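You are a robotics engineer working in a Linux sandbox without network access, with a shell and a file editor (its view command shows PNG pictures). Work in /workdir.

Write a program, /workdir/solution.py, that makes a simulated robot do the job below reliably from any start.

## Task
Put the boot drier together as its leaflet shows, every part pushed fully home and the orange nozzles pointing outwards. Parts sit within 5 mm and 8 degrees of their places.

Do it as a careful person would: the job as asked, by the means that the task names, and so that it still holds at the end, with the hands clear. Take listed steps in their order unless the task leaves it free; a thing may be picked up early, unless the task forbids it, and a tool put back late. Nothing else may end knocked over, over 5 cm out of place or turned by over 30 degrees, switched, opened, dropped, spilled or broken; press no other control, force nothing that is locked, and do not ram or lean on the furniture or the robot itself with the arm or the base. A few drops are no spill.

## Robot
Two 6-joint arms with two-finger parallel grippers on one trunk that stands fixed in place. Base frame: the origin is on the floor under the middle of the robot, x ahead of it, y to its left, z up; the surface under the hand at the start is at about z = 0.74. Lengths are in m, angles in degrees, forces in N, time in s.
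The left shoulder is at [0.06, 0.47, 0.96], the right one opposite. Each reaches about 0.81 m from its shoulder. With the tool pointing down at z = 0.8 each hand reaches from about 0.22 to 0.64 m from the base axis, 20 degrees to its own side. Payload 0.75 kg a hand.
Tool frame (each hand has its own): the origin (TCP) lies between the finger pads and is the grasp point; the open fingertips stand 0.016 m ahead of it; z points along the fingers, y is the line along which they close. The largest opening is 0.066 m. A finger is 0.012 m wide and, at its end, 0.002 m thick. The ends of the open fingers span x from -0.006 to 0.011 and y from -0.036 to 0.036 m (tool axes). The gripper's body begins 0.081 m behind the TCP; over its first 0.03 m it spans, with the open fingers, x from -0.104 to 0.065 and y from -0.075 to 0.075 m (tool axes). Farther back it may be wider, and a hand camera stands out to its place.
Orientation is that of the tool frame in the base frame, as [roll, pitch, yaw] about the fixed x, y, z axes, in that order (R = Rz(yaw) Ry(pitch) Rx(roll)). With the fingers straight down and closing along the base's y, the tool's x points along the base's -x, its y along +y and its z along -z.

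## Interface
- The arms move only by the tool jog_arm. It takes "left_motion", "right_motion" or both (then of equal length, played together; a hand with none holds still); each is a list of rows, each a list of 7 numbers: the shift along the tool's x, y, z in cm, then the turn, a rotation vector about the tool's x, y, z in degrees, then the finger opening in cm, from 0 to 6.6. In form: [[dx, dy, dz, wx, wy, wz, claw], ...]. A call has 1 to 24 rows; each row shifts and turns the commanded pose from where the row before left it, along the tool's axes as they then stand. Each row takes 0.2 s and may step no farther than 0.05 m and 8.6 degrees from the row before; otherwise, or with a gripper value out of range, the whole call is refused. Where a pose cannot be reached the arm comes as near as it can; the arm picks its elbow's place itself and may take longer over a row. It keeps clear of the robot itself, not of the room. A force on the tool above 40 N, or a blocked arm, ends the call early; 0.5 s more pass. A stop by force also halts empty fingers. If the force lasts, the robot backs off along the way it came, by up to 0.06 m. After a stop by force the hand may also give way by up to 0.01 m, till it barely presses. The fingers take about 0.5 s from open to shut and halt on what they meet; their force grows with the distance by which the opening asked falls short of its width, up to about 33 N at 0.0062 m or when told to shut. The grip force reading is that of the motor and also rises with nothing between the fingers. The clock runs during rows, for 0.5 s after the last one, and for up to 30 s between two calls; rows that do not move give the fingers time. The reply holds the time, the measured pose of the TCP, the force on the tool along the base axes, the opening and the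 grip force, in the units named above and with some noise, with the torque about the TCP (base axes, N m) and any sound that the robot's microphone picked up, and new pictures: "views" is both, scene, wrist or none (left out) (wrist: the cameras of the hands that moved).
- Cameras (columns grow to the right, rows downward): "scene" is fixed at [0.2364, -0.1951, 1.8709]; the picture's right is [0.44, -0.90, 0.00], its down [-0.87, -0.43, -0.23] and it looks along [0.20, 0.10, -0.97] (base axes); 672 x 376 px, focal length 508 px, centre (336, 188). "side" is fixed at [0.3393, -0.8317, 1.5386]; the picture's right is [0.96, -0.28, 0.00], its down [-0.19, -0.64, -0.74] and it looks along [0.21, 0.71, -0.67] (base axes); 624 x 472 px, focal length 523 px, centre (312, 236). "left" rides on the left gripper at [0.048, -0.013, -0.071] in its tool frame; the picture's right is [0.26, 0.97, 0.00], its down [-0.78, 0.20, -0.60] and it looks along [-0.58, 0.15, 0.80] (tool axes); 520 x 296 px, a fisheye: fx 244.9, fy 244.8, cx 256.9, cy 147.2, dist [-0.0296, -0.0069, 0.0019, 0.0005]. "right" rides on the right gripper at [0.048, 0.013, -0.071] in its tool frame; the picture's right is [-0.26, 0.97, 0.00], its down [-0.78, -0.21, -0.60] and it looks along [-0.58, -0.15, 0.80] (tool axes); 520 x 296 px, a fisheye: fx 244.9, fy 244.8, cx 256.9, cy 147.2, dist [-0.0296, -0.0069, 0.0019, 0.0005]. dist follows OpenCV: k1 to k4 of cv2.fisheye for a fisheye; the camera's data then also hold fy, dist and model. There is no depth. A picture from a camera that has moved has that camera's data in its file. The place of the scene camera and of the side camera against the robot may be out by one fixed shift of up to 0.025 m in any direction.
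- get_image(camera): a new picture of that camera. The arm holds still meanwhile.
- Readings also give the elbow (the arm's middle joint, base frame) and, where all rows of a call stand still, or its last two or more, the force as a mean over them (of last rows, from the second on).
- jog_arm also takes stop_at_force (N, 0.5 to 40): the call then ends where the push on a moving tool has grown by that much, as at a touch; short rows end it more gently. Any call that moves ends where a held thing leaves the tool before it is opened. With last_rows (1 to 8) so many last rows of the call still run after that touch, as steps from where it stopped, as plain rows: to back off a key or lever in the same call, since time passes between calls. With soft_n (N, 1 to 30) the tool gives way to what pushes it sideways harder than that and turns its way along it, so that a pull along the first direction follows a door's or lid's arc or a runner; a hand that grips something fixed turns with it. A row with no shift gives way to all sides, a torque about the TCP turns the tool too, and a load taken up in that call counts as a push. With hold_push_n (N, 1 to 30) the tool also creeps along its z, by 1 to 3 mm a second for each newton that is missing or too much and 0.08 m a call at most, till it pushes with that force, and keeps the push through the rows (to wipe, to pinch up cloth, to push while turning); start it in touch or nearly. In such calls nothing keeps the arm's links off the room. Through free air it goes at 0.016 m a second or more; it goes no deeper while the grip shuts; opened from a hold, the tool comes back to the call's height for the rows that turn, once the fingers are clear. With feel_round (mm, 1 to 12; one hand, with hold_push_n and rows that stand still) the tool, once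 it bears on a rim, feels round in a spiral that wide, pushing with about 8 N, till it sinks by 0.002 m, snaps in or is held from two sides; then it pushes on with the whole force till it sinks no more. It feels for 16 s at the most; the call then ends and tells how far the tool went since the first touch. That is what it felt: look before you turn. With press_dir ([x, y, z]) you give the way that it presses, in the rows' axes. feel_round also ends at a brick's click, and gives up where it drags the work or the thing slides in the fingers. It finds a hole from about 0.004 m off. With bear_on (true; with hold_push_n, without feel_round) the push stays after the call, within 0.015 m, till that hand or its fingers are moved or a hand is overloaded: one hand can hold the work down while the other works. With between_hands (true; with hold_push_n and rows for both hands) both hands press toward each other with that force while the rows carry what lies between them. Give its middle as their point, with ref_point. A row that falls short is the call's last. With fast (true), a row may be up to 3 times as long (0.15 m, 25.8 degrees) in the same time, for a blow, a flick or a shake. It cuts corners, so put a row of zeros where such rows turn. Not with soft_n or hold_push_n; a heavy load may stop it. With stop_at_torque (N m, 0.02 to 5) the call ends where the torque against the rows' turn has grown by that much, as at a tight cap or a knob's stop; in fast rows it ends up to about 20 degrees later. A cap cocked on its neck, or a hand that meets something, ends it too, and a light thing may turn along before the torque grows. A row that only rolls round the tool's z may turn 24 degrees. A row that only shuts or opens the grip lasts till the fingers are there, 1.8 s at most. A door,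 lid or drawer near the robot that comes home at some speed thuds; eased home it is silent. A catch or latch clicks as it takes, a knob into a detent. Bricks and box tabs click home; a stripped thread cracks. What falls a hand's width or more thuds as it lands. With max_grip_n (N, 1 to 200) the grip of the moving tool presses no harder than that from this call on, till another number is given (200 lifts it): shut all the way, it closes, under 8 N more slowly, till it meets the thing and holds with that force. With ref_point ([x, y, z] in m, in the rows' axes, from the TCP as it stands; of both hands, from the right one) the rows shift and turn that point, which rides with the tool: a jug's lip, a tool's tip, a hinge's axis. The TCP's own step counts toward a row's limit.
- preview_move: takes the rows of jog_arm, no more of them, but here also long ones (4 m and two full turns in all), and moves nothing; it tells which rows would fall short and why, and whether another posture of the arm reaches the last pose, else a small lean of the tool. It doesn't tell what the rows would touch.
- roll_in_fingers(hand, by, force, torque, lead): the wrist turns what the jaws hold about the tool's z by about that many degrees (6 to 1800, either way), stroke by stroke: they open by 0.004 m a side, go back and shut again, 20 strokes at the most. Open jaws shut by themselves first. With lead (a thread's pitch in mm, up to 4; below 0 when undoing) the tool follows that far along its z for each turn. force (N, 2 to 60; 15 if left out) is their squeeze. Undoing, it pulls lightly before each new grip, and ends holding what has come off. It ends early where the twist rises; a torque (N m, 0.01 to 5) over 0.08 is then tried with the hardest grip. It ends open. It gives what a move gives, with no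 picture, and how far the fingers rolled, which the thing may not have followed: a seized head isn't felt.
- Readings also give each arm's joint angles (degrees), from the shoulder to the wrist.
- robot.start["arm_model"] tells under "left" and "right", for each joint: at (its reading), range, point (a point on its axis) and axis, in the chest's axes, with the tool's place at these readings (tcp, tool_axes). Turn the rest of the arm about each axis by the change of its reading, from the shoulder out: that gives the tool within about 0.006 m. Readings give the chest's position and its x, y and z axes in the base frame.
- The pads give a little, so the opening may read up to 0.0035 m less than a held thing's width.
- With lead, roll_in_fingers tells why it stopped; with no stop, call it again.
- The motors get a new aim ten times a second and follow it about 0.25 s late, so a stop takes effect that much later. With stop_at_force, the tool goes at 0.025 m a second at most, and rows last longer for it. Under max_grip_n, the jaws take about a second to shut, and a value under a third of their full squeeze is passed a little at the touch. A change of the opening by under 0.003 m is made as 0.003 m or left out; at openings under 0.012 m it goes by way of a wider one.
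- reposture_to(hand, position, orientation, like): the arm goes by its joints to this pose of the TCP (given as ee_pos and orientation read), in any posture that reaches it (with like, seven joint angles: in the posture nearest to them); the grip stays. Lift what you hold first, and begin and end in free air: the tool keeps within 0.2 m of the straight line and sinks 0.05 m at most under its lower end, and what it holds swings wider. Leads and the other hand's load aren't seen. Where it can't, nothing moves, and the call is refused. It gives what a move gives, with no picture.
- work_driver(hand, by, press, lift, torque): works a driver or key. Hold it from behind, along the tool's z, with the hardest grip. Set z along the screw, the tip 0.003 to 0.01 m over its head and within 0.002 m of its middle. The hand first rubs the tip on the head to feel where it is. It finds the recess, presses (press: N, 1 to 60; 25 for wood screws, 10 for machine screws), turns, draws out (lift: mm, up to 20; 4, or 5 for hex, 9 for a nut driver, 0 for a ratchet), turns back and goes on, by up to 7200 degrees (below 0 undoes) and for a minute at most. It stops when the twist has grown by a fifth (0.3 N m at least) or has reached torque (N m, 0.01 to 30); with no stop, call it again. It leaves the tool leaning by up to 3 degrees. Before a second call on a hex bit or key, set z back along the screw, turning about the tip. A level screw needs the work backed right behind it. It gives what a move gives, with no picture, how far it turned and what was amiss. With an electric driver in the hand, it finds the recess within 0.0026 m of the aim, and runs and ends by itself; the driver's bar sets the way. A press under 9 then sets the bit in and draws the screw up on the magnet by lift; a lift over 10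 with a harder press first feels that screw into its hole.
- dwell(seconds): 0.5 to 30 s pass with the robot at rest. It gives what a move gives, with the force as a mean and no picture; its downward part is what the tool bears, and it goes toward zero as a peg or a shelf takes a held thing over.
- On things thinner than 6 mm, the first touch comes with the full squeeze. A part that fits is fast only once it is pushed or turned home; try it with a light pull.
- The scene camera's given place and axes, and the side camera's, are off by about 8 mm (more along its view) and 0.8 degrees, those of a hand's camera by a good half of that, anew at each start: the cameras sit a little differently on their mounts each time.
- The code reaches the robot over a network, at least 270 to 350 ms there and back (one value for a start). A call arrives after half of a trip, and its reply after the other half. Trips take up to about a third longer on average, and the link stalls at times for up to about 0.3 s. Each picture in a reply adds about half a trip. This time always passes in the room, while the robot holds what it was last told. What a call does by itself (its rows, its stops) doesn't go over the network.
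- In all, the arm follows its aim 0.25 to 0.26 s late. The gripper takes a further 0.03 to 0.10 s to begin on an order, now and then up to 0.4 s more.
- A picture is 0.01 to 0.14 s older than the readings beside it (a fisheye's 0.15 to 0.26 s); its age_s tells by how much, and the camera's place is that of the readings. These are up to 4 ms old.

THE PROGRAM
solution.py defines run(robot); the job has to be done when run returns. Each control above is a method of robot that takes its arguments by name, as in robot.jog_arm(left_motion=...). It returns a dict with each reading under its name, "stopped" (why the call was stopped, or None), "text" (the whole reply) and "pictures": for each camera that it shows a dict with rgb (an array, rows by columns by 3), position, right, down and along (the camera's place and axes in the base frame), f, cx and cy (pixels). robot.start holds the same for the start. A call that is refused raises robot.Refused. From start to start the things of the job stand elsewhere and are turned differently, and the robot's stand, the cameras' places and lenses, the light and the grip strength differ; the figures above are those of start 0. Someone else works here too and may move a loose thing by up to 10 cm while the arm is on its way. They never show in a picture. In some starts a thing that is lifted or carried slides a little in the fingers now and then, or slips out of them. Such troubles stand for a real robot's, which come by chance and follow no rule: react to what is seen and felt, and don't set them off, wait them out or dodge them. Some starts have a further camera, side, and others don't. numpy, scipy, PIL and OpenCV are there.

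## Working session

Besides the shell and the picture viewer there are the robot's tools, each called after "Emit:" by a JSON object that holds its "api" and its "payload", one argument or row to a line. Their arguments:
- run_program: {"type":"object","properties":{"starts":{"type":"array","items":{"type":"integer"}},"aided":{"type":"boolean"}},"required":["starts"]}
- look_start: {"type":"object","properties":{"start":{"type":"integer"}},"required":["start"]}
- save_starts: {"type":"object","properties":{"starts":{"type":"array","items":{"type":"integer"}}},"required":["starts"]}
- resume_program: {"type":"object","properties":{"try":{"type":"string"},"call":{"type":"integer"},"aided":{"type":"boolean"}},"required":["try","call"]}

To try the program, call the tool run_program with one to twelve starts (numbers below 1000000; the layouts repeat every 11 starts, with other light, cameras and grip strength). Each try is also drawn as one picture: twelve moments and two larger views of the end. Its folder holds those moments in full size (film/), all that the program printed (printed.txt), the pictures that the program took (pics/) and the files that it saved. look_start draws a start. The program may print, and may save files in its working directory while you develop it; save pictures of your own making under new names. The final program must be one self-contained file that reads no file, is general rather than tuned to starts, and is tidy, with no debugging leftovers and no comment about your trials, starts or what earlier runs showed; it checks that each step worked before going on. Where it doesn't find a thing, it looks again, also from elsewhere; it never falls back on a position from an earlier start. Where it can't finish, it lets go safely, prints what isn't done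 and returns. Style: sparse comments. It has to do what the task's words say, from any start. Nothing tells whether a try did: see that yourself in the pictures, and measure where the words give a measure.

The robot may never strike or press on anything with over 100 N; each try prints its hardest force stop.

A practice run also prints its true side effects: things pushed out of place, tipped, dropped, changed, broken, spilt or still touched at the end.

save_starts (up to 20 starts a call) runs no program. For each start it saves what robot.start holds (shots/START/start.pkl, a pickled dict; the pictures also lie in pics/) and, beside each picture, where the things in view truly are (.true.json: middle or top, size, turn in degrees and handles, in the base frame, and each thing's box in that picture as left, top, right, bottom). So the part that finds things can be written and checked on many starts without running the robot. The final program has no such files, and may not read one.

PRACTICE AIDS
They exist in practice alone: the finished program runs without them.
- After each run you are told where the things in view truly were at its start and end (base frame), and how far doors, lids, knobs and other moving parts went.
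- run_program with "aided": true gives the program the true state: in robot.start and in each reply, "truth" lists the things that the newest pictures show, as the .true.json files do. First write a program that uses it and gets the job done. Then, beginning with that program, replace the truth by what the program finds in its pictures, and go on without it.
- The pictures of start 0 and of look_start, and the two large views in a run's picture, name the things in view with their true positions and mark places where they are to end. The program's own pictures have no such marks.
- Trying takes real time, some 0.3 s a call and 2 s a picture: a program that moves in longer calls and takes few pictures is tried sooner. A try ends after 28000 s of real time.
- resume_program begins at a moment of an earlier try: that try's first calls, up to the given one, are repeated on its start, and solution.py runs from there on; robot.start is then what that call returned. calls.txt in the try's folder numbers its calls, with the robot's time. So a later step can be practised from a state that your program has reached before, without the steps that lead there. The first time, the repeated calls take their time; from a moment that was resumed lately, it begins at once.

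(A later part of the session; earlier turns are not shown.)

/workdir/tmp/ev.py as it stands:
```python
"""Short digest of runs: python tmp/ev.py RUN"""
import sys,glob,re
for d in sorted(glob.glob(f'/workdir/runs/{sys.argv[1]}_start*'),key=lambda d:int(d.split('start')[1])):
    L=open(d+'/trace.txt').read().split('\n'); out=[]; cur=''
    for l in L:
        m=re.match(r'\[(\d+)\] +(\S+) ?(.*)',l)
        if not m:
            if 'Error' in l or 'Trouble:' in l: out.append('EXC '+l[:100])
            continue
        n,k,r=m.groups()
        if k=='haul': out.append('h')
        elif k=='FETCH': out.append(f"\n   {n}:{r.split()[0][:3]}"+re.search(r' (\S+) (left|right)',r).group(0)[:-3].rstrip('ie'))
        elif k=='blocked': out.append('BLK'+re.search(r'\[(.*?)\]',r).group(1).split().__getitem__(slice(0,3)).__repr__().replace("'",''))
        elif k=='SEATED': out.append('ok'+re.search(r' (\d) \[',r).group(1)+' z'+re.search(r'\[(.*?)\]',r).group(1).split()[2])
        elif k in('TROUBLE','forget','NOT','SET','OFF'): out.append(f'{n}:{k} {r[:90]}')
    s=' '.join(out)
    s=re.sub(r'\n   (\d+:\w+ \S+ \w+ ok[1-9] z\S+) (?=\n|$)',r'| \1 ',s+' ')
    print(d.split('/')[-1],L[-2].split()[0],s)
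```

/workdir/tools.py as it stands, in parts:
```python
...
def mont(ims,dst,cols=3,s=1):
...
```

```bash
cd /workdir; cat lib/b_shapes.py
```

```text
from a_geometry import *

# ---------------------------------------------------------------- shapes, built in mm

DARK, LIGHT, ORANGE, TEAL, GREEN = range(5)
BASE_TOP, SPIGOT, LONG, SHORT = 55.0, 19.5, 158.0, 88.0


def ring(a, b, r, z, x=0.0, y=0.0):
    """Corners of a rounded rectangle, a by b."""
    t = np.radians(np.add.outer([0, 90, 180, 270], [0, 30, 60, 90] if r > 0 else [45]))
    c = np.array([[1, 1], [-1, 1], [-1, -1], [1, -1]])[:, None] * [a / 2 - r, b / 2 - r]
    p = (c + r * np.stack([np.cos(t), np.sin(t)], -1)).reshape(-1, 2) + [x, y]
    return np.c_[p, np.full(len(p), z)]


def upright(width, low, high, x, y):
    return np.array([[x + s * width / 2, y, z] for s, z in ((-1, low), (1, low), (1, high), (-1, high))])


class Shape:
    """Convex solids, with points along their edges and along the borders of their marks."""

    def __init__(self, tone, step=3.0):
        self.tone, self.step, self.solids, self.boxes, self.corners, self.rows = tone, step, [], [], [], []

    def edge(self, a, b, n1, n2, out, tone):
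        length = np.linalg.norm(b - a)
        n = max(1, int(round(length / self.step)))
        for t in (np.arange(n) + 0.5) / n:
            self.rows.append([*(a + (b - a) * t) / 1000, *unit(b - a), *n1, *n2, *out, tone, length / n / 1000])

    def solid(self, *rings, edges=True):
        V = np.vstack(rings).astype(float)
        hull = ConvexHull(V)
        planes = hull.equations[np.unique(hull.equations.round(4), axis=0, return_index=True)[1]]
        self.solids.append((planes[:, :3], planes[:, 3] / 1000))
        self.boxes.append(np.array([V.max(0) + V.min(0), V.max(0) - V.min(0)]) / 2000)
        self.corners.append(V / 1000)
        for i, (corners, neighbours) in enumerate(zip(hull.simplices, hull.neighbors)):
            for k, j in enumerate(neighbours):
                n1, n2 = hull.equations[i, :3], hull.equations[j, :3]
                if edges and j > i and n1 @ n2 < 0.99999:
                    self.edge(V[corners[k - 1]], V[corners[k - 2]], n1, n2, n1 + n2, self.tone)
        return self

    def mark(self, V, normal, tone=DARK, sides=None, inward=False):
        for k in range(len(V)) if sides is None else sides:
            a, b = V[k], V[(k + 1) % len(V)]
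            out = unit(np.cross(b - a, normal))
            self.edge(a, b, normal, normal, out * np.sign(out @ (a - V.mean(0))) * (-1 if inward else 1), tone)
        return self

    def spigot(self, x, y, z):
        top = z + SPIGOT
        self.solid(ring(34.5, 26.5, 3, z, x, y), ring(34.5, 26.5, 3, top - 2, x, y), ring(30.5, 22.5, 2, top, x, y))
        for at, width in ((-12.4, 4.2), (-6, 3.5), (0, 3.5), (6, 3.5), (12.4, 4.2)):
            self.mark(ring(width, 21, 0, top - 1.4, x + at, y), Z)
        return self

    def done(self):
        A = np.array(self.rows).reshape(-1, 17)
        self.P, self.D, self.N1, self.N2, self.out = (A[:, i:i + 3] for i in range(0, 15, 3))
        self.tones, self.length = A[:, 15].astype(int), A[:, 16]
        self.flat, self.V = np.all(self.N1 == self.N2, axis=1), np.vstack(self.corners)
        self.middle = np.average([b[0] for b in self.boxes], 0, [b[1].prod() for b in self.boxes])
        return self


def base_shape():
    S = Shape(LIGHT, 4.0).solid(ring(240, 150, 8, 3), ring(240, 150, 8, BASE_TOP - 4), ring(232, 142, 6, BASE_TOP),
                                ring(234, 144, 6, 0))
    for x in (-70, 70):
        S.spigot(x, -40, BASE_TOP).spigot(x, 40, BASE_TOP)
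    return S.mark(ring(14.5, 70.4, 0, BASE_TOP), Z).mark(upright(201, 12, 41.5, 0, -75), -Y).done()


def pipe_shape(height):
    return Shape(DARK).solid(ring(42, 34, 5, 0), ring(42, 34, 5, height - SPIGOT)).spigot(0, 0, height - SPIGOT).done()


def paddle_shape():
    R = [ring(*r) for r in ((42, 34, 5, 0), (42, 34, 5, 23), (53.5, 16, 5, 41), (54.2, 15.5, 5, 71),
                            (45.5, 13.5, 5, 82), (23, 8.5, 3, 88))]
    S = Shape(TEAL).solid(*R[:2]).solid(*R[1:3]).solid(*R[2:])
    for side in (-1, 1):
        for x in (-15, -5, 5, 15):
            S.mark(upright(2.6, 46, 70, x, side * 8), side * Y, sides=(1, 3))
    return S.done()


def nozzle_shape():
    def section(outer, inner, width, r=4.5, rim=0.0):
        a, b = np.array([outer[0], 0, outer[1]]), np.array([inner[0], 0, inner[1]])
        p = ring(np.linalg.norm(b - a) - 2 * rim, width - 2 * rim, r, 0)
        return (a + b) / 2 + p[:, :1] * unit(b - a) + p[:, 1:2] * Y

    mouth = ((38.5, 77.5), (49, 54), 31.5)
    R = [ring(42, 34, 4.5, 0), ring(42, 34, 4.5, 23), section((-17, 43), (20.5, 30), 34), section((-5, 58), (24, 39.5), 36),
         section((12.5, 69), (30, 44), 35), section(*mouth)]
    S = Shape(ORANGE)
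    for a, b in zip(R, R[1:]):
        S.solid(a, b)
    return S.mark(section(*mouth, 0, 2.5), unit(np.array([23.5, 0, 10.5]))).done()


def filter_shape():
    S = Shape(GREEN, 2.5).solid(ring(14, 70, 1.5, 0), ring(14, 70, 1.5, 38.5), ring(11.5, 67.5, 1, 40))
    S.solid(ring(11.7, 36, 2, 40), ring(11.7, 36, 2, 57.5), ring(7.7, 32, 1, 60))
    for side in (-1, 1):
        S.mark(upright(58, 6, 35.5, 0, side * 7)[:, [1, 0, 2]], side * X, GREEN, inward=True)
    return S.done()


def tray_shape(a, b, height):
    return Shape(LIGHT, 6.0).solid(ring(a, b, 12, 0), ring(a, b, 12, height)).done()


def fingers_shape(width):
    S = Shape(DARK, 2.0)
    for side in (-1, 1):
        place = lambda points: (np.array(points) + Y * width * 500) * [1, side, 1]
        S.solid(place([(x, y, 16) for x in (-3.1, 6.9) for y in (0, 2.25)]),
                place([(18.6, 24.7, -40), (18.6, 26, -40), (-27.7, 6.8, -56), (-27.7, 33.5, -56), (18.6, 8, -56), (18.6, 26, -56)]))
        S.solid(place([(17.4 + 9 * np.cos(a), y, -49.8 + 9 * np.sin(a)) for a in np.arange(18) * np.pi / 9 for y in (8, 26)]))
        S.solid(place([(x, y, z) for x in (-16, 18) for y in (7, 27) for z in (-57, -85)]), edges=False)
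    return S.done()


def block_shape(*boxes):
    """Boxes (x from, x to, y from, y to, z from, z to) that hide things or stand in the way."""
    S = Shape(DARK)
    for b in boxes:
        S.solid([(x, y, z) for x in b[:2] for y in b[2:4] for z in b[4:]], edges=False)
    return S.done()


class Solid:
    def __init__(self, T, shape):
        self.T, self.shape = T, shape


def cast(origin, rays, bodies):
    """Distance, body number and tone of the first solid that each ray meets."""
    far, who = np.full(len(rays), np.inf), np.full(len(rays), -1)
    for k, body in enumerate(bodies):
        o, D = (origin - body.T[:3, 3]) @ body.T[:3, :3], rays @ body.T[:3, :3]
        for (N, d), (middle, half) in zip(body.shape.solids, body.shape.boxes):
            along = D @ (middle - o)
            i = np.flatnonzero((middle - o) @ (middle - o) - np.maximum(along, 0) ** 2 < half @ half)
            if len(i):
                slope = D[i] @ N.T
                s = -(N @ o + d) / np.where(np.abs(slope) < 1e-9, 1e-9, slope)
                enter = np.where(slope < -1e-9, s, -np.inf).max(1)
                leave = np.where(slope >= -1e-9, s, np.inf).min(1)
                hit = (enter < leave) & (enter > 0) & (enter < far[i])
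                far[i[hit]], who[i[hit]] = enter[hit], k
    return far, who, np.array([b.shape.tone for b in bodies] + [-1])[who]


def distance(points, bodies):
    """How far points are from the nearest of these bodies, at the least, and up to 0.1 m."""
    far = np.full(points.shape[:-1], 0.1)
    for body in bodies:
        P = (points - body.T[:3, 3]) @ body.T[:3, :3]
        near = np.all((P > body.shape.V.min(0) - 0.1) & (P < body.shape.V.max(0) + 0.1), axis=-1)
        P = P[near]
        for (N, d), (middle, half) in zip(body.shape.solids, body.shape.boxes) if len(P) else ():
            outside = np.linalg.norm(np.maximum(np.abs(P - middle) - half, 0), axis=-1)
            close = outside < 0.04
            outside[close] = np.maximum((P[close] @ N.T + d).max(-1), outside[close] - (outside[close] == 0))
            far[near] = np.minimum(far[near], outside)
    return far
```

```bash
cd /workdir; python tmp/ev.py 021; for s in 22 25 26 27; do echo == $s; grep -n -B8 -A6 '>> jog_arm' runs/021_start$s/trace.txt | cut -c1-220 | head -40; done
```

```text
021_start22 [542] h h h h h | 122:fil 3.2 r ok1 z-1.2 
   158:lon 0.0 l BLK[-2.3, -1.2, 18.2] BLK[-1.3, -0.3, 18.4] ok1 z-0.1 | 222:lon 0.0 l ok1 z-0.5 
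   258:noz 1.8 r BLK[4.3, 1.1, 17.2] 308:TROUBLE the right arm did not get there: stopped in row 8 (right hand): the force on the tool pass ok1 z-1.2 | 336:noz 8.7 r ok1 z-0.3 | 371:sho 1.3 l ok1 z0.5 
   412:sho 0.0 l BLK[0.5, 0.7, 17.3] ok1 z0.7 | 459:pad 1.8 r ok1 z-1. | 504:pad 2.8 r ok1 z-1.7 
021_start25 [527] h h 58:forget base [0.436 0.136 0.74 ] h h h h h h | 175:fil 7.8 r ok1 z-1.9 | 222:lon 0.0 l ok1 z-0.4 | 268:lon 0.0 l ok1 z-1. | 297:noz 1.0 r ok1 z-0.5 | 336:noz 1.3 r ok1 z-0.5 | 373:sho 1.5 l ok1 z-0. | 411:sho 0.0 l ok1 z0.1 | 449:pad 1.8 r ok1 z-0.6 | 490:pad 2.9 r ok1 z-0.9 
021_start26 [447] h h h h | 94:fil 8.7 r ok1 z-1.8 | 140:lon 0.1 l ok1 z0.9 
   190:lon 0.0 l 216:TROUBLE the left arm did not get there: stopped in row 3 (left hand): the force on the tool passed ok1 z0.4 | 237:noz 0.6 r ok1 z-0.9 | 272:noz 0.6 r ok1 z-0.2 | 314:sho 1.3 l ok1 z1.2 | 349:sho 0.0 l ok1 z0.7 | 383:pad 1.9 r ok1 z-0.6 | 417:pad 2.9 r ok1 z0.8 
021_start27 [1247] h h h h 90:forget base [ 0.43  -0.001  0.74 ] h h 
   137:fil 2.7 r ok0 z0. | 169:lon 0.0 l ok1 z0.4 
   206:lon 0.0 l 229:TROUBLE the left arm did not get there: stopped in row 6 (left hand): the force on the tool passed 235:TROUBLE the left arm did not get there: stopped in row 7 (left hand): the held thing left the tool 236:forget long pipe [0.324 0.059 0.812] 246:forget filter [ 0.291 -0.006  0.76 ] 254:forget filter [ 0.285 -0.001  0.765] 309:forget filter [ 0.296 -0.003  0.763] 345:forget filter [ 0.297 -0.007  0.772] 389:forget filter [ 0.297 -0.006  0.771] 433:forget filter [ 0.297 -0.007  0.772] 477:forget filter [ 0.296 -0.007  0.772] 521:forget filter [ 0.296 -0.007  0.772] 565:forget filter [ 0.296 -0.007  0.772] 609:forget filter [ 0.296 -0.007  0.772] 653:forget filter [ 0.296 -0.007  0.772] 697:forget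 filter [ 0.296 -0.007  0.772] 741:forget filter [ 0.296 -0.007  0.772] 750:forget filter [ 0.286 -0.002  0.766] 788:forget filter [ 0.296 -0.007  0.772] 797:forget filter [ 0.286 -0.001  0.766] 835:forget filter [ 0.296 -0.007  0.772] 844:forget filter [ 0.287 -0.002  0.766] 882:forget filter [ 0.296 -0.007  0.771] 891:forget filter [ 0.287 -0.002  0.766] 929:forget filter [ 0.296 -0.007  0.771] 
   938:fil 2.7 r BLK[-5.4, 1.6, 35.3] ok1 z-2.1 | 1001:lon 4.5 l ok1 z0.9 | 1032:noz 0.0 r ok1 z-0.7 | 1077:noz 0.0 r ok1 z-1. | 1106:sho 1.3 l ok1 z0.7 | 1145:sho 0.0 l ok1 z1. | 1173:pad 2.0 r ok1 z-1.1 | 1209:pad 2.4 r ok1 z-2.9 
== 22
192-[294] hover [-0.8 -1.  -2.8  0.3  3.5  2.5]
193-[301] plunge 1 [0. 0.] [ 0.3  0.5 17.4  8.3 19.   7. ] doubt [ 1.2  1.2  1.   9.  11.1 12.5]
194-[302]   sink 9.8 0 [-1.3  1.2  6.1  4.8 10.1 -1.3] [ 8.6 14.4  2.1] 0.0333
195-[303]   sink 0.0 4 [-1.1  2.3  0.9  3.   1.3  0.8] [ 7.  13.7  5.2] 0.0337
196-[304]   sink 0.0 4 [-1.5  1.6  0.8  1.3  3.   0.3] [-2.  -4.5  0.9] 0.0337
197-[305]   sink 0.0 16 [-3.4  1.6 -0.1  4.1 15.2  1.5] [-2.4 -5.3  7.4] 0.0333
198-[306]   sink -0.1 28 [-5.7  2.2 -0.1  4.2 10.  -2.5] [ 5.8 10.8 21.8] 0.0333
199-[307]   sink -0.1 36 [-7.2  1.9  0.2  5.7 13.5 -1.9] [-2.1 -3.7 21.3] 0.0333
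200:[308]    >> jog_arm stopped in row 8 (right hand): the force on the tool passed its limit at 40 N (the readings are from after the stop); the commanded pose is now the measured one []
201-[308] TROUBLE the right arm did not get there: stopped in row 8 (right hand): the force on the tool passed its limit at 40 N (the readings are from after the stop); the commanded pose is now the measured one
202-[309] DELIVER nozzle 1.8
203-[311] off [-0.122  0.159 -0.774 -0.21   1.053  0.01 ] q [ 59.877  46.846  23.249   6.25   95.282 150.542] [59.9, 46.5, 0.0, 23.8, 6.3, 94.9, 150.5]
204-[312] track [('base', 0.94, 97), ('long ', 0.88, 132), ('nozzl', 0.78, 107)] 5.1
205-[316] track [('base', 0.94, 88), ('long ', 0.88, 143), ('nozzl', 0.76, 106)] 1.1
206-[316] hover [ 0.1 -0.  -0.9  2.6  6.   1.1]
== 25
38-[40] base left [-0.161  0.225 -0.    -0.002  0.004 -0.087]
39-[40] haul left [-0.07   0.039  0.076] [ 0.     0.174 -0.985] [-1.  0.  0.] 3
40-[43] track [('base', 0.94, 330), ('filte', 0.64, 16), ('long ', 0.9, 74), ('short', 0.94, 140), ('long ', 0.89, 42), ('short', 0.84, 21)] 6.9
41-[46] track [('base', 0.92, 237), ('long ', 0.94, 43), ('short', 0.88, 35), ('long ', 0.85, 12)] 1.9
42-[49] grasp miss [  0.719  -0.567   1.554  -5.024 -15.803  -9.332]
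43-[50] gripped base 0.0351 0.0345 27.1
44-[52] track [('base', 0.87, 212), ('long ', 0.9, 23), ('short', 0.83, 121), ('long ', 0.95, 46)] 12.2
45-[52] hauled [  14.  -19.    0.    1.    7. -100.] crept [ 8. -0.  0. -1. 17. 51.] [10.9 -0.1 -0.4] 0.0356 9.5
46:[53]    >> jog_arm stopped in row 7 (left hand): the held thing left the tool; the commanded pose is now the measured one []
47-[54] track [('base', 0.32, 183), ('short', 0.91, 47), ('long ', 0.87, 15), ('short', 0.86, 24)] 20.9
48-[54]   again base 0.41
49-[54] hauled [ -4.  -2.   0.   1.   6. -54.] crept [ 7.  1.  0.  1. 30. 50.] [-2.2  1.8 -0.1] 0.0 7.0
50-[58] track [('base', 0.19, 308), ('nozzl', 0.88, 21), ('long ', 0.91, 45), ('short', 0.88, 85), ('short', 0.79, 55)] 13.3
51-[58]   again base 0.44
52-[58] forget base [0.436 0.136 0.74 ]
--
105-[142]   again paddle 0.51
106-[147] track [('paddl', 0.55, 79), ('paddl', 0.45, 49), ('base', 0.92, 364)] 1.6
107-[147]   again paddle 0.5
108-[148] grasp miss [-1.098 -0.886  0.31  -0.745 -2.411  1.971]
109-[149] gripped base 0.0272 0.0265 26.4
110-[151] track [('paddl', 0.42, 53), ('base', 0.87, 293)] 1.6
111-[151]   again paddle 0.65
112-[151] hauled [ 15. -11.   0.   0.  -4.  -6.] crept [-4. -0.  3. -8.  0. -8.] [-2.5 14.4  2. ] 0.0272 12.0
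113:[152]    >> jog_arm stopped in row 6 (left hand): the force on the tool passed its limit at 40 N (the readings are from after the stop); the commanded pose is now the measured one []
114-[153] track [('paddl', 0.68, 23), ('base', 0.89, 292)] 2.0
115-[153] hauled [ 33. -19.  -0.   1.  -3.  -8.] crept [ -9.  -0.   5. -12.   1. -14.] [ 6.  -6.1  2.1] 0.0272 20.0
116-[157] track [('paddl', 0.61, 81), ('paddl', 0.51, 34), ('base', 0.9, 340)] 0.9
117-[157] base left [-0.033  0.018  0.    -0.003  0.001  0.005]
118-[157] haul left [-0.069  0.04   0.076] [-0.174  0.    -0.985] [0. 1. 0.] 1
119-[159] off [ 0.381  0.185 -0.251  0.293 -0.606 -1.032] q [ 54.746  39.247  61.521  -2.035  87.738 -35.289] [54.7, 39.3, 0.0, 61.4, -2.1, 87.8, -35.3]
== 26
149-[208] plunge 0 [0. 0.] [-0.2  0.1 20.2  3.8 -3.8  5.1] doubt [ 0.7  1.2  0.8  9.8  5.7 15. ]
150-[209]   sink 9.8 0 [-0.1  0.  11.1  2.2 -2.2  2.7] [ 0.6 -1.5  1.8] 0.041
151-[210]   sink 3.1 4 [-0.7 -0.3 -0.  -0.9  0.9 -3.4] [ 2.5 -3.   1.7] 0.041
152-[211]   sink -0.0 4 [-0.8 -0.4 -0.5 -0.9  1.  -1.5] [ 8.7 -9.6  3.2] 0.041
153-[212]   sink -0.5 16 [-0.7 -0.4 -0.5  0.7 -0.7 -0.7] [ 0.7 -1.8 11.2] 0.041
154-[213]   sink -0.5 28 [-0.4 -0.2 -1.   2.5 -0.7 -0.6] [-8.1  9.4 22.5] 0.041
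155-[214]   sink -1.0 35 [-0.1  0.1 -0.9  2.6  0.9 -3.2] [-9.9 12.7 29.2] 0.041
156-[215]   sink -0.9 38 [-0.1  0.1 -1.   2.6  0.9 -3.1] [-1.8  1.4 30.9] 0.041
157:[216]    >> jog_arm stopped in row 3 (left hand): the force on the tool passed its limit at 40 N (the readings are from after the stop); the commanded pose is now the measured one []
158-[216] TROUBLE the left arm did not get there: stopped in row 3 (left hand): the force on the tool passed its limit at 40 N (the readings are from after the stop); the commanded pose is now the measured one
159-[217] DELIVER long pipe 0.0
160-[219] off [-0.154 -0.945  1.82   0.092 -0.755 -0.545] q [  50.883   35.637   54.795   12.444  100.637 -130.045] [50.9, 35.6, 0.0, 54.7, 12.4, 100.7, -130.1]
161-[220] track [('base', 0.95, 81), ('long ', 0.74, 82), ('filte', 0.8, 31), ('long ', 0.95, 111)] 0.6
162-[224] track [('base', 0.95, 88), ('long ', 0.86, 63), ('filte', 0.8, 33), ('long ', 0.93, 65)] 0.4
163-[224] hover [-0.8 -0.4  0.5 -5.  -2.2  0.4]
== 27
157-[222] track [('long ', 0.31, 63), ('long ', 0.96, 66), ('filte', 0.0, 31), ('base', 0.93, 86)] 4.0
158-[222]   again long pipe 0.74
159-[222]   again filter 0.19
160-[222] hover [-21.7   0.5 -13.1 -15.9 208.   -5.4]
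161-[226] track [('long ', 0.29, 50), ('long ', 0.91, 70), ('filte', 0.02, 26), ('base', 0.93, 103)] 5.0
162-[226]   again long pipe 0.53
163-[226]   again filter 0.15
164-[226] hover [-1.   0.1 -5.7  7.1  0.8  0.6]
165:[229]    >> jog_arm stopped in row 6 (left hand): the force on the tool passed its limit at 43 N (the readings are from after the stop); the commanded pose is now the measured one []
166-[229] TROUBLE the left arm did not get there: stopped in row 6 (left hand): the force on the tool passed its limit at 43 N (the readings are from after the stop); the commanded pose is now the measured one
167-[230] DELIVER long pipe 0.0
168-[233] off [-0.527  2.98   1.61  -1.56  -1.495 -1.608] q [ 70.791  20.044  93.021 -40.908  63.162  87.553] [70.8, 20.1, 0.0, 92.9, -40.8, 63.2, 87.4]
169-[234] track [('long ', 0.08, 83), ('long ', 0.92, 42), ('short', 0.45, 63), ('short', 0.87, 47), ('nozzl', 0.91, 37)] 2.7
170-[234]   again long pipe 0.16
171-[234]   again short pipe 0.47
172:[235]    >> jog_arm stopped in row 7 (left hand): the held thing left the tool; the commanded pose is now the measured one []
173-[235] TROUBLE the left arm did not get there: stopped in row 7 (left hand): the held thing left the tool; the commanded pose is now the measured one
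174-[236] forget long pipe [0.324 0.059 0.812]
175-[238] off [ 0.697  1.636  0.285  0.095 -0.919  0.791] q [ 90.703  10.905  96.458 -29.233  74.388 101.297] [90.7, 10.9, 0.0, 96.4, -29.2, 74.4, 101.2]
176-[239] track [('long ', 0.91, 32), ('filte', 0.2, 22), ('short', 0.83, 39), ('base', 0.94, 238)] 2.2
177-[239]   again filter 0.43
178-[239]   probe long pipe [0.331 0.068 0.794] 0 -88 0.14 66 0.88 0.03 -15.5 True
```

```bash
cd /workdir; awk -F'[][]' '$2>=150 && $2<=260' runs/021_start27/trace.txt | cut -c1-200 | grep -v ' off ' | head -120; ls runs/021_start27/dbg | tr '\n' ' ' | cut -c1-900
```

```text
[150] track [('filte', 0.84, 56), ('base', 0.9, 385)] 0.8
[150] hover [-0.2 -0.6  0.4 -2.1  3.6 -0.9]
[154] plunge 0 [0. 0.] [-0.6  0.4 38.6  4.2 13.5 -8. ] doubt [ 0.7  0.8  0.8 14.6  9.   6.7]
[155]   sink 27.0 0 [  1.8  -3.5  34.3 -14.5  -6.9   3.2] [ 0.1  2.6 11.3] 0.011
[156]   sink 27.0 4 [  1.7  -3.3  34.2 -12.7  -7.    1.5] [ 0.2 -0.5 12.1] 0.011
[157]   sink 27.0 12 [-0.4 11.6 18.8 14.6 12.7 13.2] [-3.4 -1.3  8.2] 0.011
[158]   sink 10.8 4 [ 0.5 11.4 16.5 -2.9  5.3  3.8] [-4.3 -1.6 15.6] 0.011
[159]   sink 8.5 4 [ 0.7 11.3 16.3 -2.9  5.3  3.8] [-6.4 -3.9 17.7] 0.011
[160]   sink 8.3 9 [ 0.9 11.1 15.5 -6.6  0.6  3.8] [-6.  -7.1 21.5] 0.011
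[161]   sink 7.5 12 [ 0.8 11.2 15.1 -4.9  0.5  5.6] [ -8.5 -11.8  22.1] 0.011
[162]   sink 15.1 2 [ 0.7 11.6 15.1  0.5  5.1  5.6] [-2.5 -4.8  3.3] 0.011
[166] track [('filte', 0.48, 45), ('base', 0.89, 416)] 7.8
[166]   again filter 0.49
[166] SEATED filter 0 [ 0.  0.  0. -0. -0. -0.] 
[169] track [('filte', 0.65, 22), ('short', 0.88, 18), ('base', 0.9, 346)] 3.7
[169] FETCH long pipe 0.0 left [0.607 0.316 0.743] 0 [-0.342  0.    -0.94 ] 0.062
[171] track [('long ', 0.95, 192), ('short', 0.91, 67), ('short', 0.91, 137)] 2.5
[174] track [('long ', 0.83, 15), ('long ', 0.89, 196), ('short', 0.92, 105), ('short', 0.89, 131)] 1.6
[177] grasp miss [-0.602 -0.374  1.64   1.857  3.472 -4.692]
[178] gripped long pipe 0.0331 0.034 22.0
[180] track [('long ', 0.86, 16), ('long ', 0.7, 166), ('short', 0.89, 135), ('short', 0.87, 98)] 2.7
[180] DELIVER long pipe 0.0
[184] track [('long ', 0.68, 174), ('base', 0.95, 113)] 1.4
[188] track [('long ', 0.67, 174), ('base', 0.97, 236)] 0.4
[188] hover [  0.8  -0.6   2.2   3.1 -12.2  -0.8]
[194] plunge 0 [0. 0.] [ 0.4 -1.3 19.1  7.7  1.6  0.5] doubt [1.  1.1 0.7 8.  7.8 5.6]
[195]   sink 9.8 0 [-0.4  0.2  9.6  4.2  1.4  3.1] [ 3.3 -5.   1.5] 0.0331
[196]   sink 1.6 4 [ 0.1  0.5  1.5 -0.6 -0.6 -0.7] [ 0.6 -3.7  3.9] 0.0331
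[197]   sink 0.0 4 [-0.   0.3  1.4 -2.3  1.1 -0.1] [ 4.5 -8.1  8.5] 0.0331
[198]   sink 0.0 15 [ 1.3  0.4  0.8  6.1 -5.6  0.4] [-4.1  7.4 11.7] 0.0331
[199]   sink 0.0 24 [ 1.6  0.3  1.2 -0.7 -0.7 -0.8] [  5.3 -10.3  16.8] 0.0334
[200]   sink 0.0 28 [ 1.5  0.4  1.1 -0.7 -0.7 -0.8] [ 4.9 -6.  23.3] 0.0334
[202]   sink 1.1 2 [1.1 0.2 1.  0.8 1.1 0.3] [ 0.9 -2.2  0.9] 0.0334
[206] track [('long ', 0.93, 193), ('filte', 0.07, 27), ('base', 0.96, 369)] 0.8
[206]   again filter 0.26
[206] SEATED long pipe 1 [-0.1 -0.2  0.4  3.8  0.8  0.1] 
[206] FETCH long pipe 0.0 left [0.599 0.226 0.743] 0 [ 0.    -0.342 -0.94 ] 0.066
[208] track [('long ', 0.89, 184)] 0.4
[211] track [('long ', 0.81, 233), ('short', 0.85, 15)] 0.7
[212] grasp miss [-0.466 -0.786 -0.079  1.967 -2.367 -0.255]
[213] gripped long pipe 0.0412 0.042 22.3
[215] track [('long ', 0.39, 116)] 1.0
[215]   again long pipe 0.3
[215] DELIVER long pipe 0.0
[218] track [('long ', 0.72, 46), ('long ', 0.96, 108), ('filte', 0.07, 28), ('base', 0.93, 90)] 8.1
[218]   again filter 0.27
[222] track [('long ', 0.31, 63), ('long ', 0.96, 66), ('filte', 0.0, 31), ('base', 0.93, 86)] 4.0
[222]   again long pipe 0.74
[222]   again filter 0.19
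[222] hover [-21.7   0.5 -13.1 -15.9 208.   -5.4]
[226] track [('long ', 0.29, 50), ('long ', 0.91, 70), ('filte', 0.02, 26), ('base', 0.93, 103)] 5.0
[226]   again long pipe 0.53
[226]   again filter 0.15
[226] hover [-1.   0.1 -5.7  7.1  0.8  0.6]
[229]    >> jog_arm stopped in row 6 (left hand): the force on the tool passed its limit at 43 N (the readings are from after the stop); the commanded pose is now the measured one []
[229] TROUBLE the left arm did not get there: stopped in row 6 (left hand): the force on the tool passed its limit at 43 N (the readings are from after the stop); the commanded pose is now the measure
[230] DELIVER long pipe 0.0
[234] track [('long ', 0.08, 83), ('long ', 0.92, 42), ('short', 0.45, 63), ('short', 0.87, 47), ('nozzl', 0.91, 37)] 2.7
[234]   again long pipe 0.16
[234]   again short pipe 0.47
[235]    >> jog_arm stopped in row 7 (left hand): the held thing left the tool; the commanded pose is now the measured one []
[235] TROUBLE the left arm did not get there: stopped in row 7 (left hand): the held thing left the tool; the commanded pose is now the measured one
[236] forget long pipe [0.324 0.059 0.812]
[239] track [('long ', 0.91, 32), ('filte', 0.2, 22), ('short', 0.83, 39), ('base', 0.94, 238)] 2.2
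[239]   again filter 0.43
[239]   probe long pipe [0.331 0.068 0.794] 0 -88 0.14 66 0.88 0.03 -15.5 True
[239]   probe long pipe [0.322 0.058 0.81 ] 0 83 0.12 79 0.99 0.04 -20.1 True
[239]   probe long pipe [0.235 0.263 0.764] 90 101 0.96 91 0.97 1.0 56.3 True
[242] track [('long ', 0.91, 107), ('filte', 0.08, 47), ('nozzl', 0.84, 22), ('paddl', 0.82, 55), ('base', 0.68, 232), ('long ', 0.66, 17)] 7.7
[242]   again filter 0.16
[244] track [('long ', 0.9, 106), ('filte', 0.19, 25), ('paddl', 0.83, 68), ('paddl', 0.73, 63), ('base', 0.88, 318), ('long ', 0.93, 57)] 3.9
[244]   again filter 0.2
[246] track [('long ', 0.91, 38), ('filte', 0.1, 31), ('short', 0.62, 51), ('short', 0.79, 23), ('base', 0.92, 317), ('long ', 0.88, 49)] 1.7
[246]   again filter 0.29
[246] forget filter [ 0.291 -0.006  0.76 ]
[248] track [('long ', 0.82, 120), ('nozzl', 0.75, 12), ('base', 0.66, 282), ('long ', 0.83, 23)] 2.7
[248]   probe filter [ 0.304 -0.004  0.777] 0 94 0.57 51 0.55 0.97 6.3 True
[250] track [('long ', 0.87, 65), ('short', 0.82, 47), ('short', 0.64, 23), ('base', 0.67, 227), ('long ', 0.63, 22)] 2.6
[250]   probe filter [0.292 0.001 0.774] 0 99 0.76 25 0.32 1.0 8.0 True
[252] track [('long ', 0.89, 124), ('base', 0.86, 242), ('long ', 0.54, 40)] 0.9
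[252]   probe filter [ 0.285 -0.001  0.765] 0 91 0.66 21 0.83 1.0 6.9 True
[254] track [('long ', 0.85, 45), ('base', 0.89, 203), ('long ', 0.6, 43), ('filte', 0.32, 30)] 3.0
[254]   again filter 0.34
[254] forget filter [ 0.285 -0.001  0.765]
[256] track [('long ', 0.9, 39), ('short', 0.78, 51), ('base', 0.81, 218)] 1.9
[256]   probe filter [ 0.3   -0.012  0.774] 0 84 0.72 40 0.53 1.0 11.0 True
[260] track [('long ', 0.9, 40), ('short', 0.9, 67), ('short', 0.87, 65), ('base', 0.9, 261), ('long ', 0.86, 31)] 1.4
[260]   probe filter [ 0.29  -0.007  0.765] 0 78 0.65 37 0.56 0.9 11.3 True
006.jpg 009.jpg 011.jpg 013.jpg 015.jpg 017.jpg 019.jpg 021.jpg 023.jpg 025.jpg 027.jpg 029.jpg 033.jpg 037.jpg 039.jpg 043.jpg 048.jpg 052.jpg 057.jpg 059.jpg 063.jpg 068.jpg 071.jpg 075.jpg 077.jpg 081.jpg 086.jpg 090.jpg 092.jpg 094.jpg 096.jpg 098.jpg 100.jpg 1001.jpg 1005.jpg 1008.jpg 1012.jpg 1015.jpg 1018.jpg 102.jpg 1032.jpg 1034.jpg 1039.jpg 1044.jpg 1049.jpg 1053.jpg 1057.jpg 106.jpg 1061.jpg 1077.jpg 1079.jpg 1083.jpg 1088.jpg 1090.jpg 1094.jpg 110.jpg 1106.jpg 1108.jpg 1111.jpg 1115.jpg 1119.jpg 112.jpg 1123.jpg 1127.jpg 1129.jpg 114.jpg 1145.jpg 1147.jpg 1149.jpg 1153.jpg 1155.jpg 1157.jpg 1173.jpg 1175.jpg 1178.jpg 118.jpg 1182.jpg 1187.jpg 1190.jpg 1209.jpg 1212.jpg 1216.jpg 122.jpg 1220.jpg 1222.jpg 1226.jpg 1229.jpg 1233.jpg 1247.jpg 126.jpg 131.jpg 133.jpg 137.jpg 139.jpg 142.jpg 146.jpg 148.jpg 150.jpg 166.jpg 169.jpg 171.jpg 174.jpg 180.jpg 184.jpg 188.jpg 206.jpg 208
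```

```bash
cd /workdir; cat tools.py | head -30; python -c "
import tools
d='runs/021_start27/dbg/'
tools.mont([d+f'{k:03d}.jpg' for k in (150,166,206,211,215,218,222,226,242)],'tmp/m.png',3,0.6)"
```

```text
import cv2, numpy as np, json, pickle
def up(src,dst,box=None,s=3):
    im=cv2.imread(src)
    if box: im=im[box[1]:box[3],box[0]:box[2]]
    cv2.imwrite(dst,cv2.resize(im,None,fx=s,fy=s,interpolation=cv2.INTER_CUBIC))
def mont(ims,dst,cols=3,s=1):
    ims=[cv2.imread(i) if isinstance(i,str) else i for i in ims]
    h=max(i.shape[0] for i in ims); w=max(i.shape[1] for i in ims)
    rows=(len(ims)+cols-1)//cols
    M=np.zeros((rows*h,cols*w,3),np.uint8)
    for k,i in enumerate(ims):
        M[k//cols*h:k//cols*h+i.shape[0],k%cols*w:k%cols*w+i.shape[1]]=i
    if s!=1: M=cv2.resize(M,None,fx=s,fy=s,interpolation=cv2.INTER_CUBIC if s>1 else cv2.INTER_AREA)
    cv2.imwrite(dst,M)
def sheet(run,idx,dst='tmp/a.png',cols=3,s=1,gamma=1):
    L=pickle.load(open(run+'/log.pkl','rb')); out=[]
    for i in idx:
        a=(255*(L[i]['pic']['rgb'][:,:,::-1]/255.)**gamma).astype(np.uint8).copy(); cv2.putText(a,str(i),(5,20),0,0.7,(0,0,255),2); out.append(a)
    mont(out,dst,cols,s)
```

View /workdir/tmp/m.png

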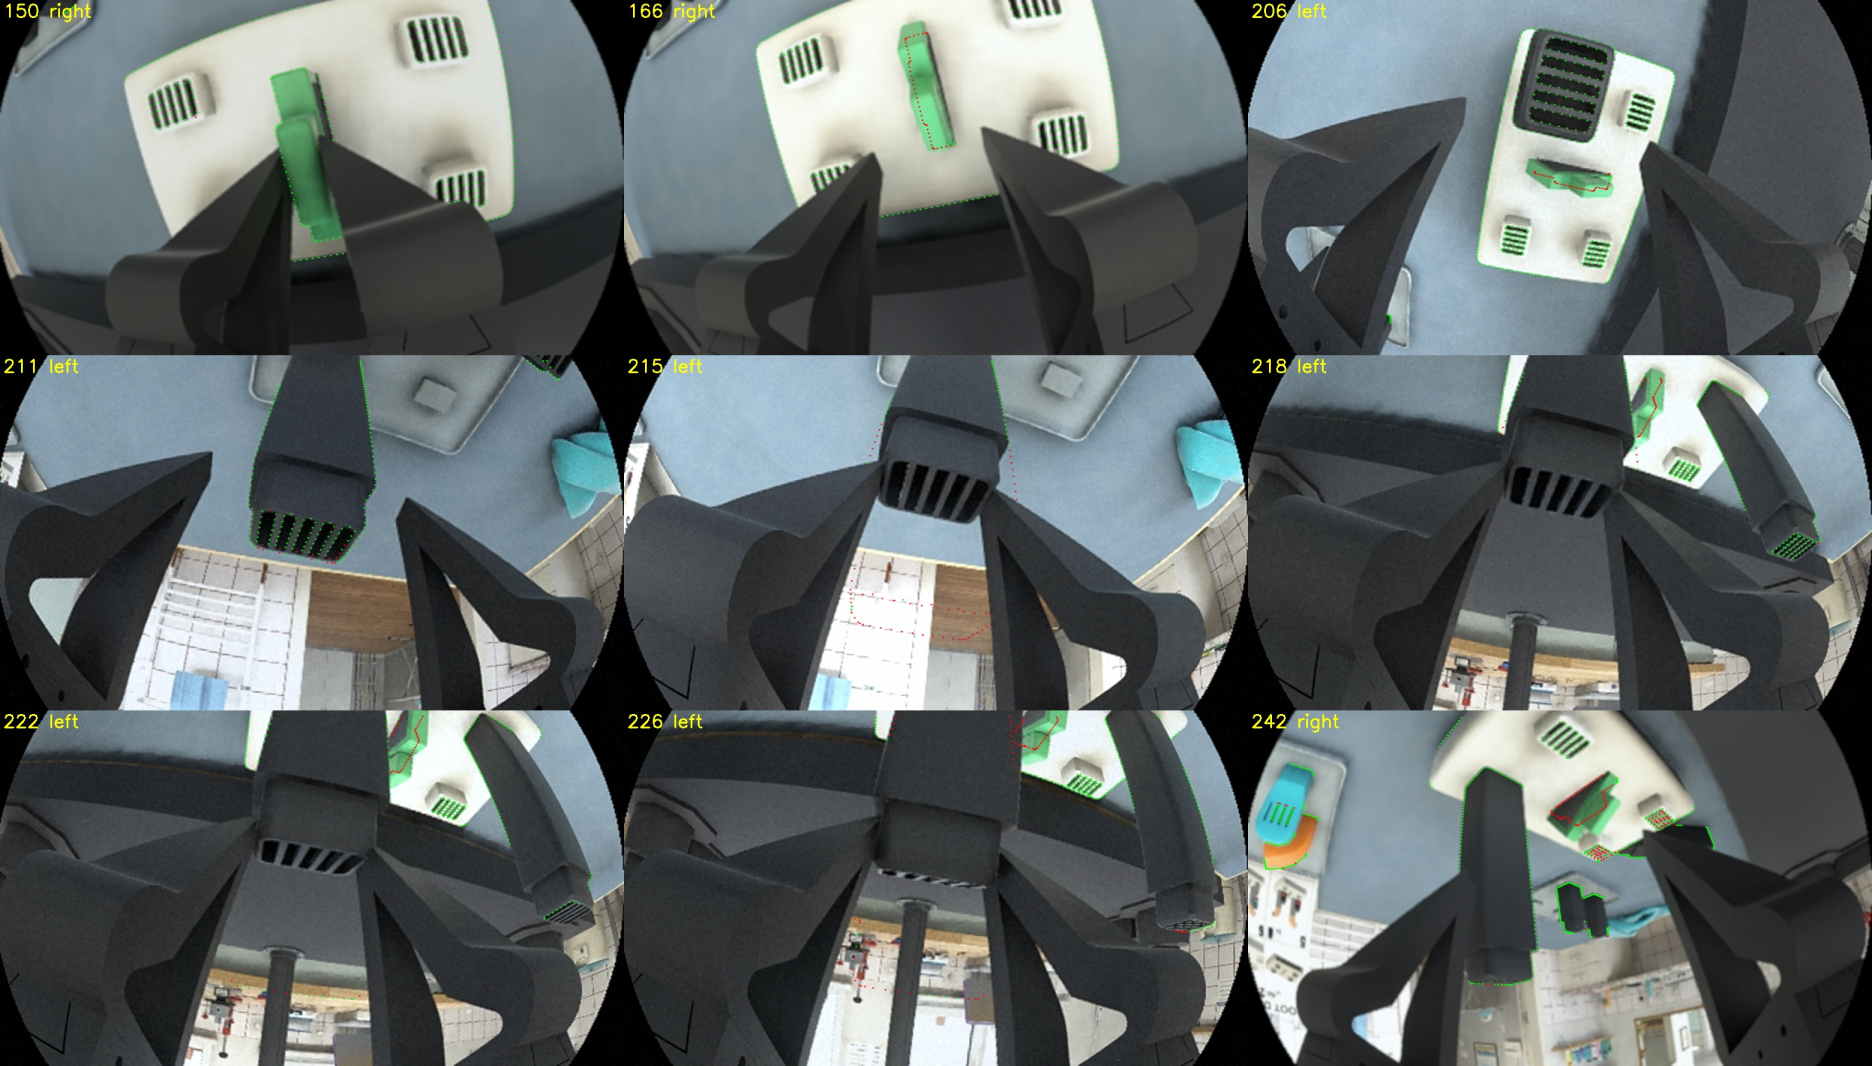

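```bash
cd /workdir; for s in 22 25 26 27; do stat -c '%y' runs/021_start$s/ck/* | sort | sed -n '1p;$p' | cut -c1-19 | tr '\n' ' '; tail -1 runs/021_start$s/calls.txt | cut -c1-100; done; python -c "
import pickle,numpy as np
np.set_printoptions(precision=2,suppress=True,linewidth=200)
L=pickle.load(open('runs/021_start27/loads.pkl','rb'))
for l in L:
    if 208<=l[0]<=236: print(l[0],l[1],l[4],l[5],l[6] and l[6][:40])
"; sed -n '208,238p' runs/021_start27/calls.txt | cut -c1-160; ls runs/021_start27; awk -F'[][]' '$2>=75 && $2<=104' runs/021_start27/trace.txt | cut -c1-200 | grep -v ' off '
```

```text
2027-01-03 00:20:35 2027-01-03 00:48:05 543 1160.9 s jog_arm
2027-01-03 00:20:36 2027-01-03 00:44:28 527 1104.2 s jog_arm
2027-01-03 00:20:32 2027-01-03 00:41:22 447 920.3 s jog_arm
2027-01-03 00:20:45 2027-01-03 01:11:33 1248 2818.4 s jog_arm
209 left [-9.2  4.4  0. ] [ 0.05  0.13 -0.03] None
210 left [-8.9  3.3  0.8] [0.03 0.13 0.  ] None
212 left [-10.2   4.4   0.1] [0.1  0.08 0.08] None
214 left [-1.7  1.  -5.6] [-0.02 -0.15  0.  ] None
216 left [-0.6  2.4 -0.1] [ 0.01 -0.11  0.07] None
217 left [ 2.8 -1.9  2.5] [ 0.09 -0.18  0.05] None
219 left [-3.   5.1 11.3] [ 0.14 -0.17  0.13] None
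220 left [-5.9  9.  19.3] [0.38 0.03 0.02] None
221 left [-6.9  7.7 22.5] [ 0.4   0.18 -0.02] None
223 left [-9.6 11.2 20.7] [ 0.37 -0.11  0.13] None
224 left [-11.   13.3  23.8] [0.24 0.06 0.08] None
225 left [-4.9  7.5 29.1] [ 0.49  0.22 -0.06] None
227 left [-3.   5.9 31.1] [ 0.85  0.35 -0.18] None
228 left [-8.4 11.5 31. ] [0.82 0.08 0.05] None
232 left [  5.9 -10.6  -1.4] [ 0.04  0.13 -0.06] None
233 left [ 4.6 -6.  -0.1] [ 0.65  0.01 -0.15] None
208 449.1 s get_image
209 452.2 s jog_arm
210 453.8 s jog_arm
211 454.1 s get_image
212 456.2 s jog_arm
213 457.9 s jog_arm
214 461.4 s jog_arm
215 461.8 s get_image
216 468.2 s jog_arm
217 470.8 s jog_arm
218 471.2 s get_image
219 473.7 s jog_arm
220 475.5 s jog_arm
221 477.1 s jog_arm
222 477.6 s get_image
223 481.4 s jog_arm
224 483.6 s jog_arm
225 485.1 s jog_arm
226 485.6 s get_image
227 488.6 s jog_arm
228 490.2 s jog_arm
229 492.2 s jog_arm
230 493.7 s jog_arm
231 495.0 s reposture_to
232 500.7 s jog_arm
233 504.3 s jog_arm
234 504.7 s get_image
235 508.2 s jog_arm
236 509.7 s jog_arm
237 511.1 s reposture_to
238 513.5 s jog_arm
calls.txt
ck
dbg
film
film.png
loads.pkl
pics
printed.txt
solution.py
trace.txt
[75] track [('base', 0.91, 332), ('short', 0.88, 35)] 7.4
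[75] hauled [ 12. -27.  -0.   7.   6. -78.] crept [ -8.  -0.  -0. -12.   8.  27.] [15.8 -8.  -0.9] 0.0352 12.5
[77] track [('base', 0.9, 370), ('short', 0.9, 21)] 5.3
[77] hauled [  12.  -40.   -1.   10.    5. -127.] crept [-13.  -0.  -3. -29.   4.  57.] [14.3 -3.1  0.1] 0.0359 19.3
[81] track [('base', 0.91, 486), ('short', 0.87, 15), ('nozzl', 0.88, 18), ('paddl', 0.82, 18)] 5.0
[81] base left [-0.016  0.132  0.    -0.001 -0.003  0.086]
[81] haul right [0.07  0.039 0.076] [ 0.     0.174 -0.985] [1. 0. 0.] 3
[86] track [('base', 0.07, 447), ('short', 0.89, 20), ('paddl', 0.84, 39)] 2.6
[86]   again base 0.11
[90] track [('base', 0.06, 459), ('short', 0.65, 63), ('short', 0.82, 47), ('nozzl', 0.76, 11), ('paddl', 0.79, 79), ('paddl', 0.54, 64)] 18.8
[90]   again base 0.09
[90] forget base [ 0.43  -0.001  0.74 ]
[92] track [('short', 0.67, 36)] 0.1
[94] track [('long ', 0.78, 30), ('long ', 0.75, 80), ('short', 0.58, 55), ('short', 0.87, 80)] 0.9
[96] track [('filte', 0.81, 19), ('nozzl', 0.85, 65), ('paddl', 0.82, 15), ('paddl', 0.8, 14), ('nozzl', 0.85, 60)] 3.5
[98] track [('paddl', 0.84, 66), ('paddl', 0.86, 19)] 0.4
[98]   probe base [0.372 0.045 0.74 ] 0 -87 0.7 113 0.98 1.0 40.9 True
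[100] track [('short', 0.79, 15), ('nozzl', 0.9, 28), ('paddl', 0.84, 21), ('base', 0.94, 412)] 3.4
[100] base left [-0.061  0.074 -0.    -0.    -0.     0.059]
[100] haul left [ 0.07  -0.043  0.076] [ 0.     0.342 -0.94 ] [1. 0. 0.] 2
[102] track [('paddl', 0.82, 46), ('paddl', 0.76, 11), ('base', 0.96, 306)] 2.7
```

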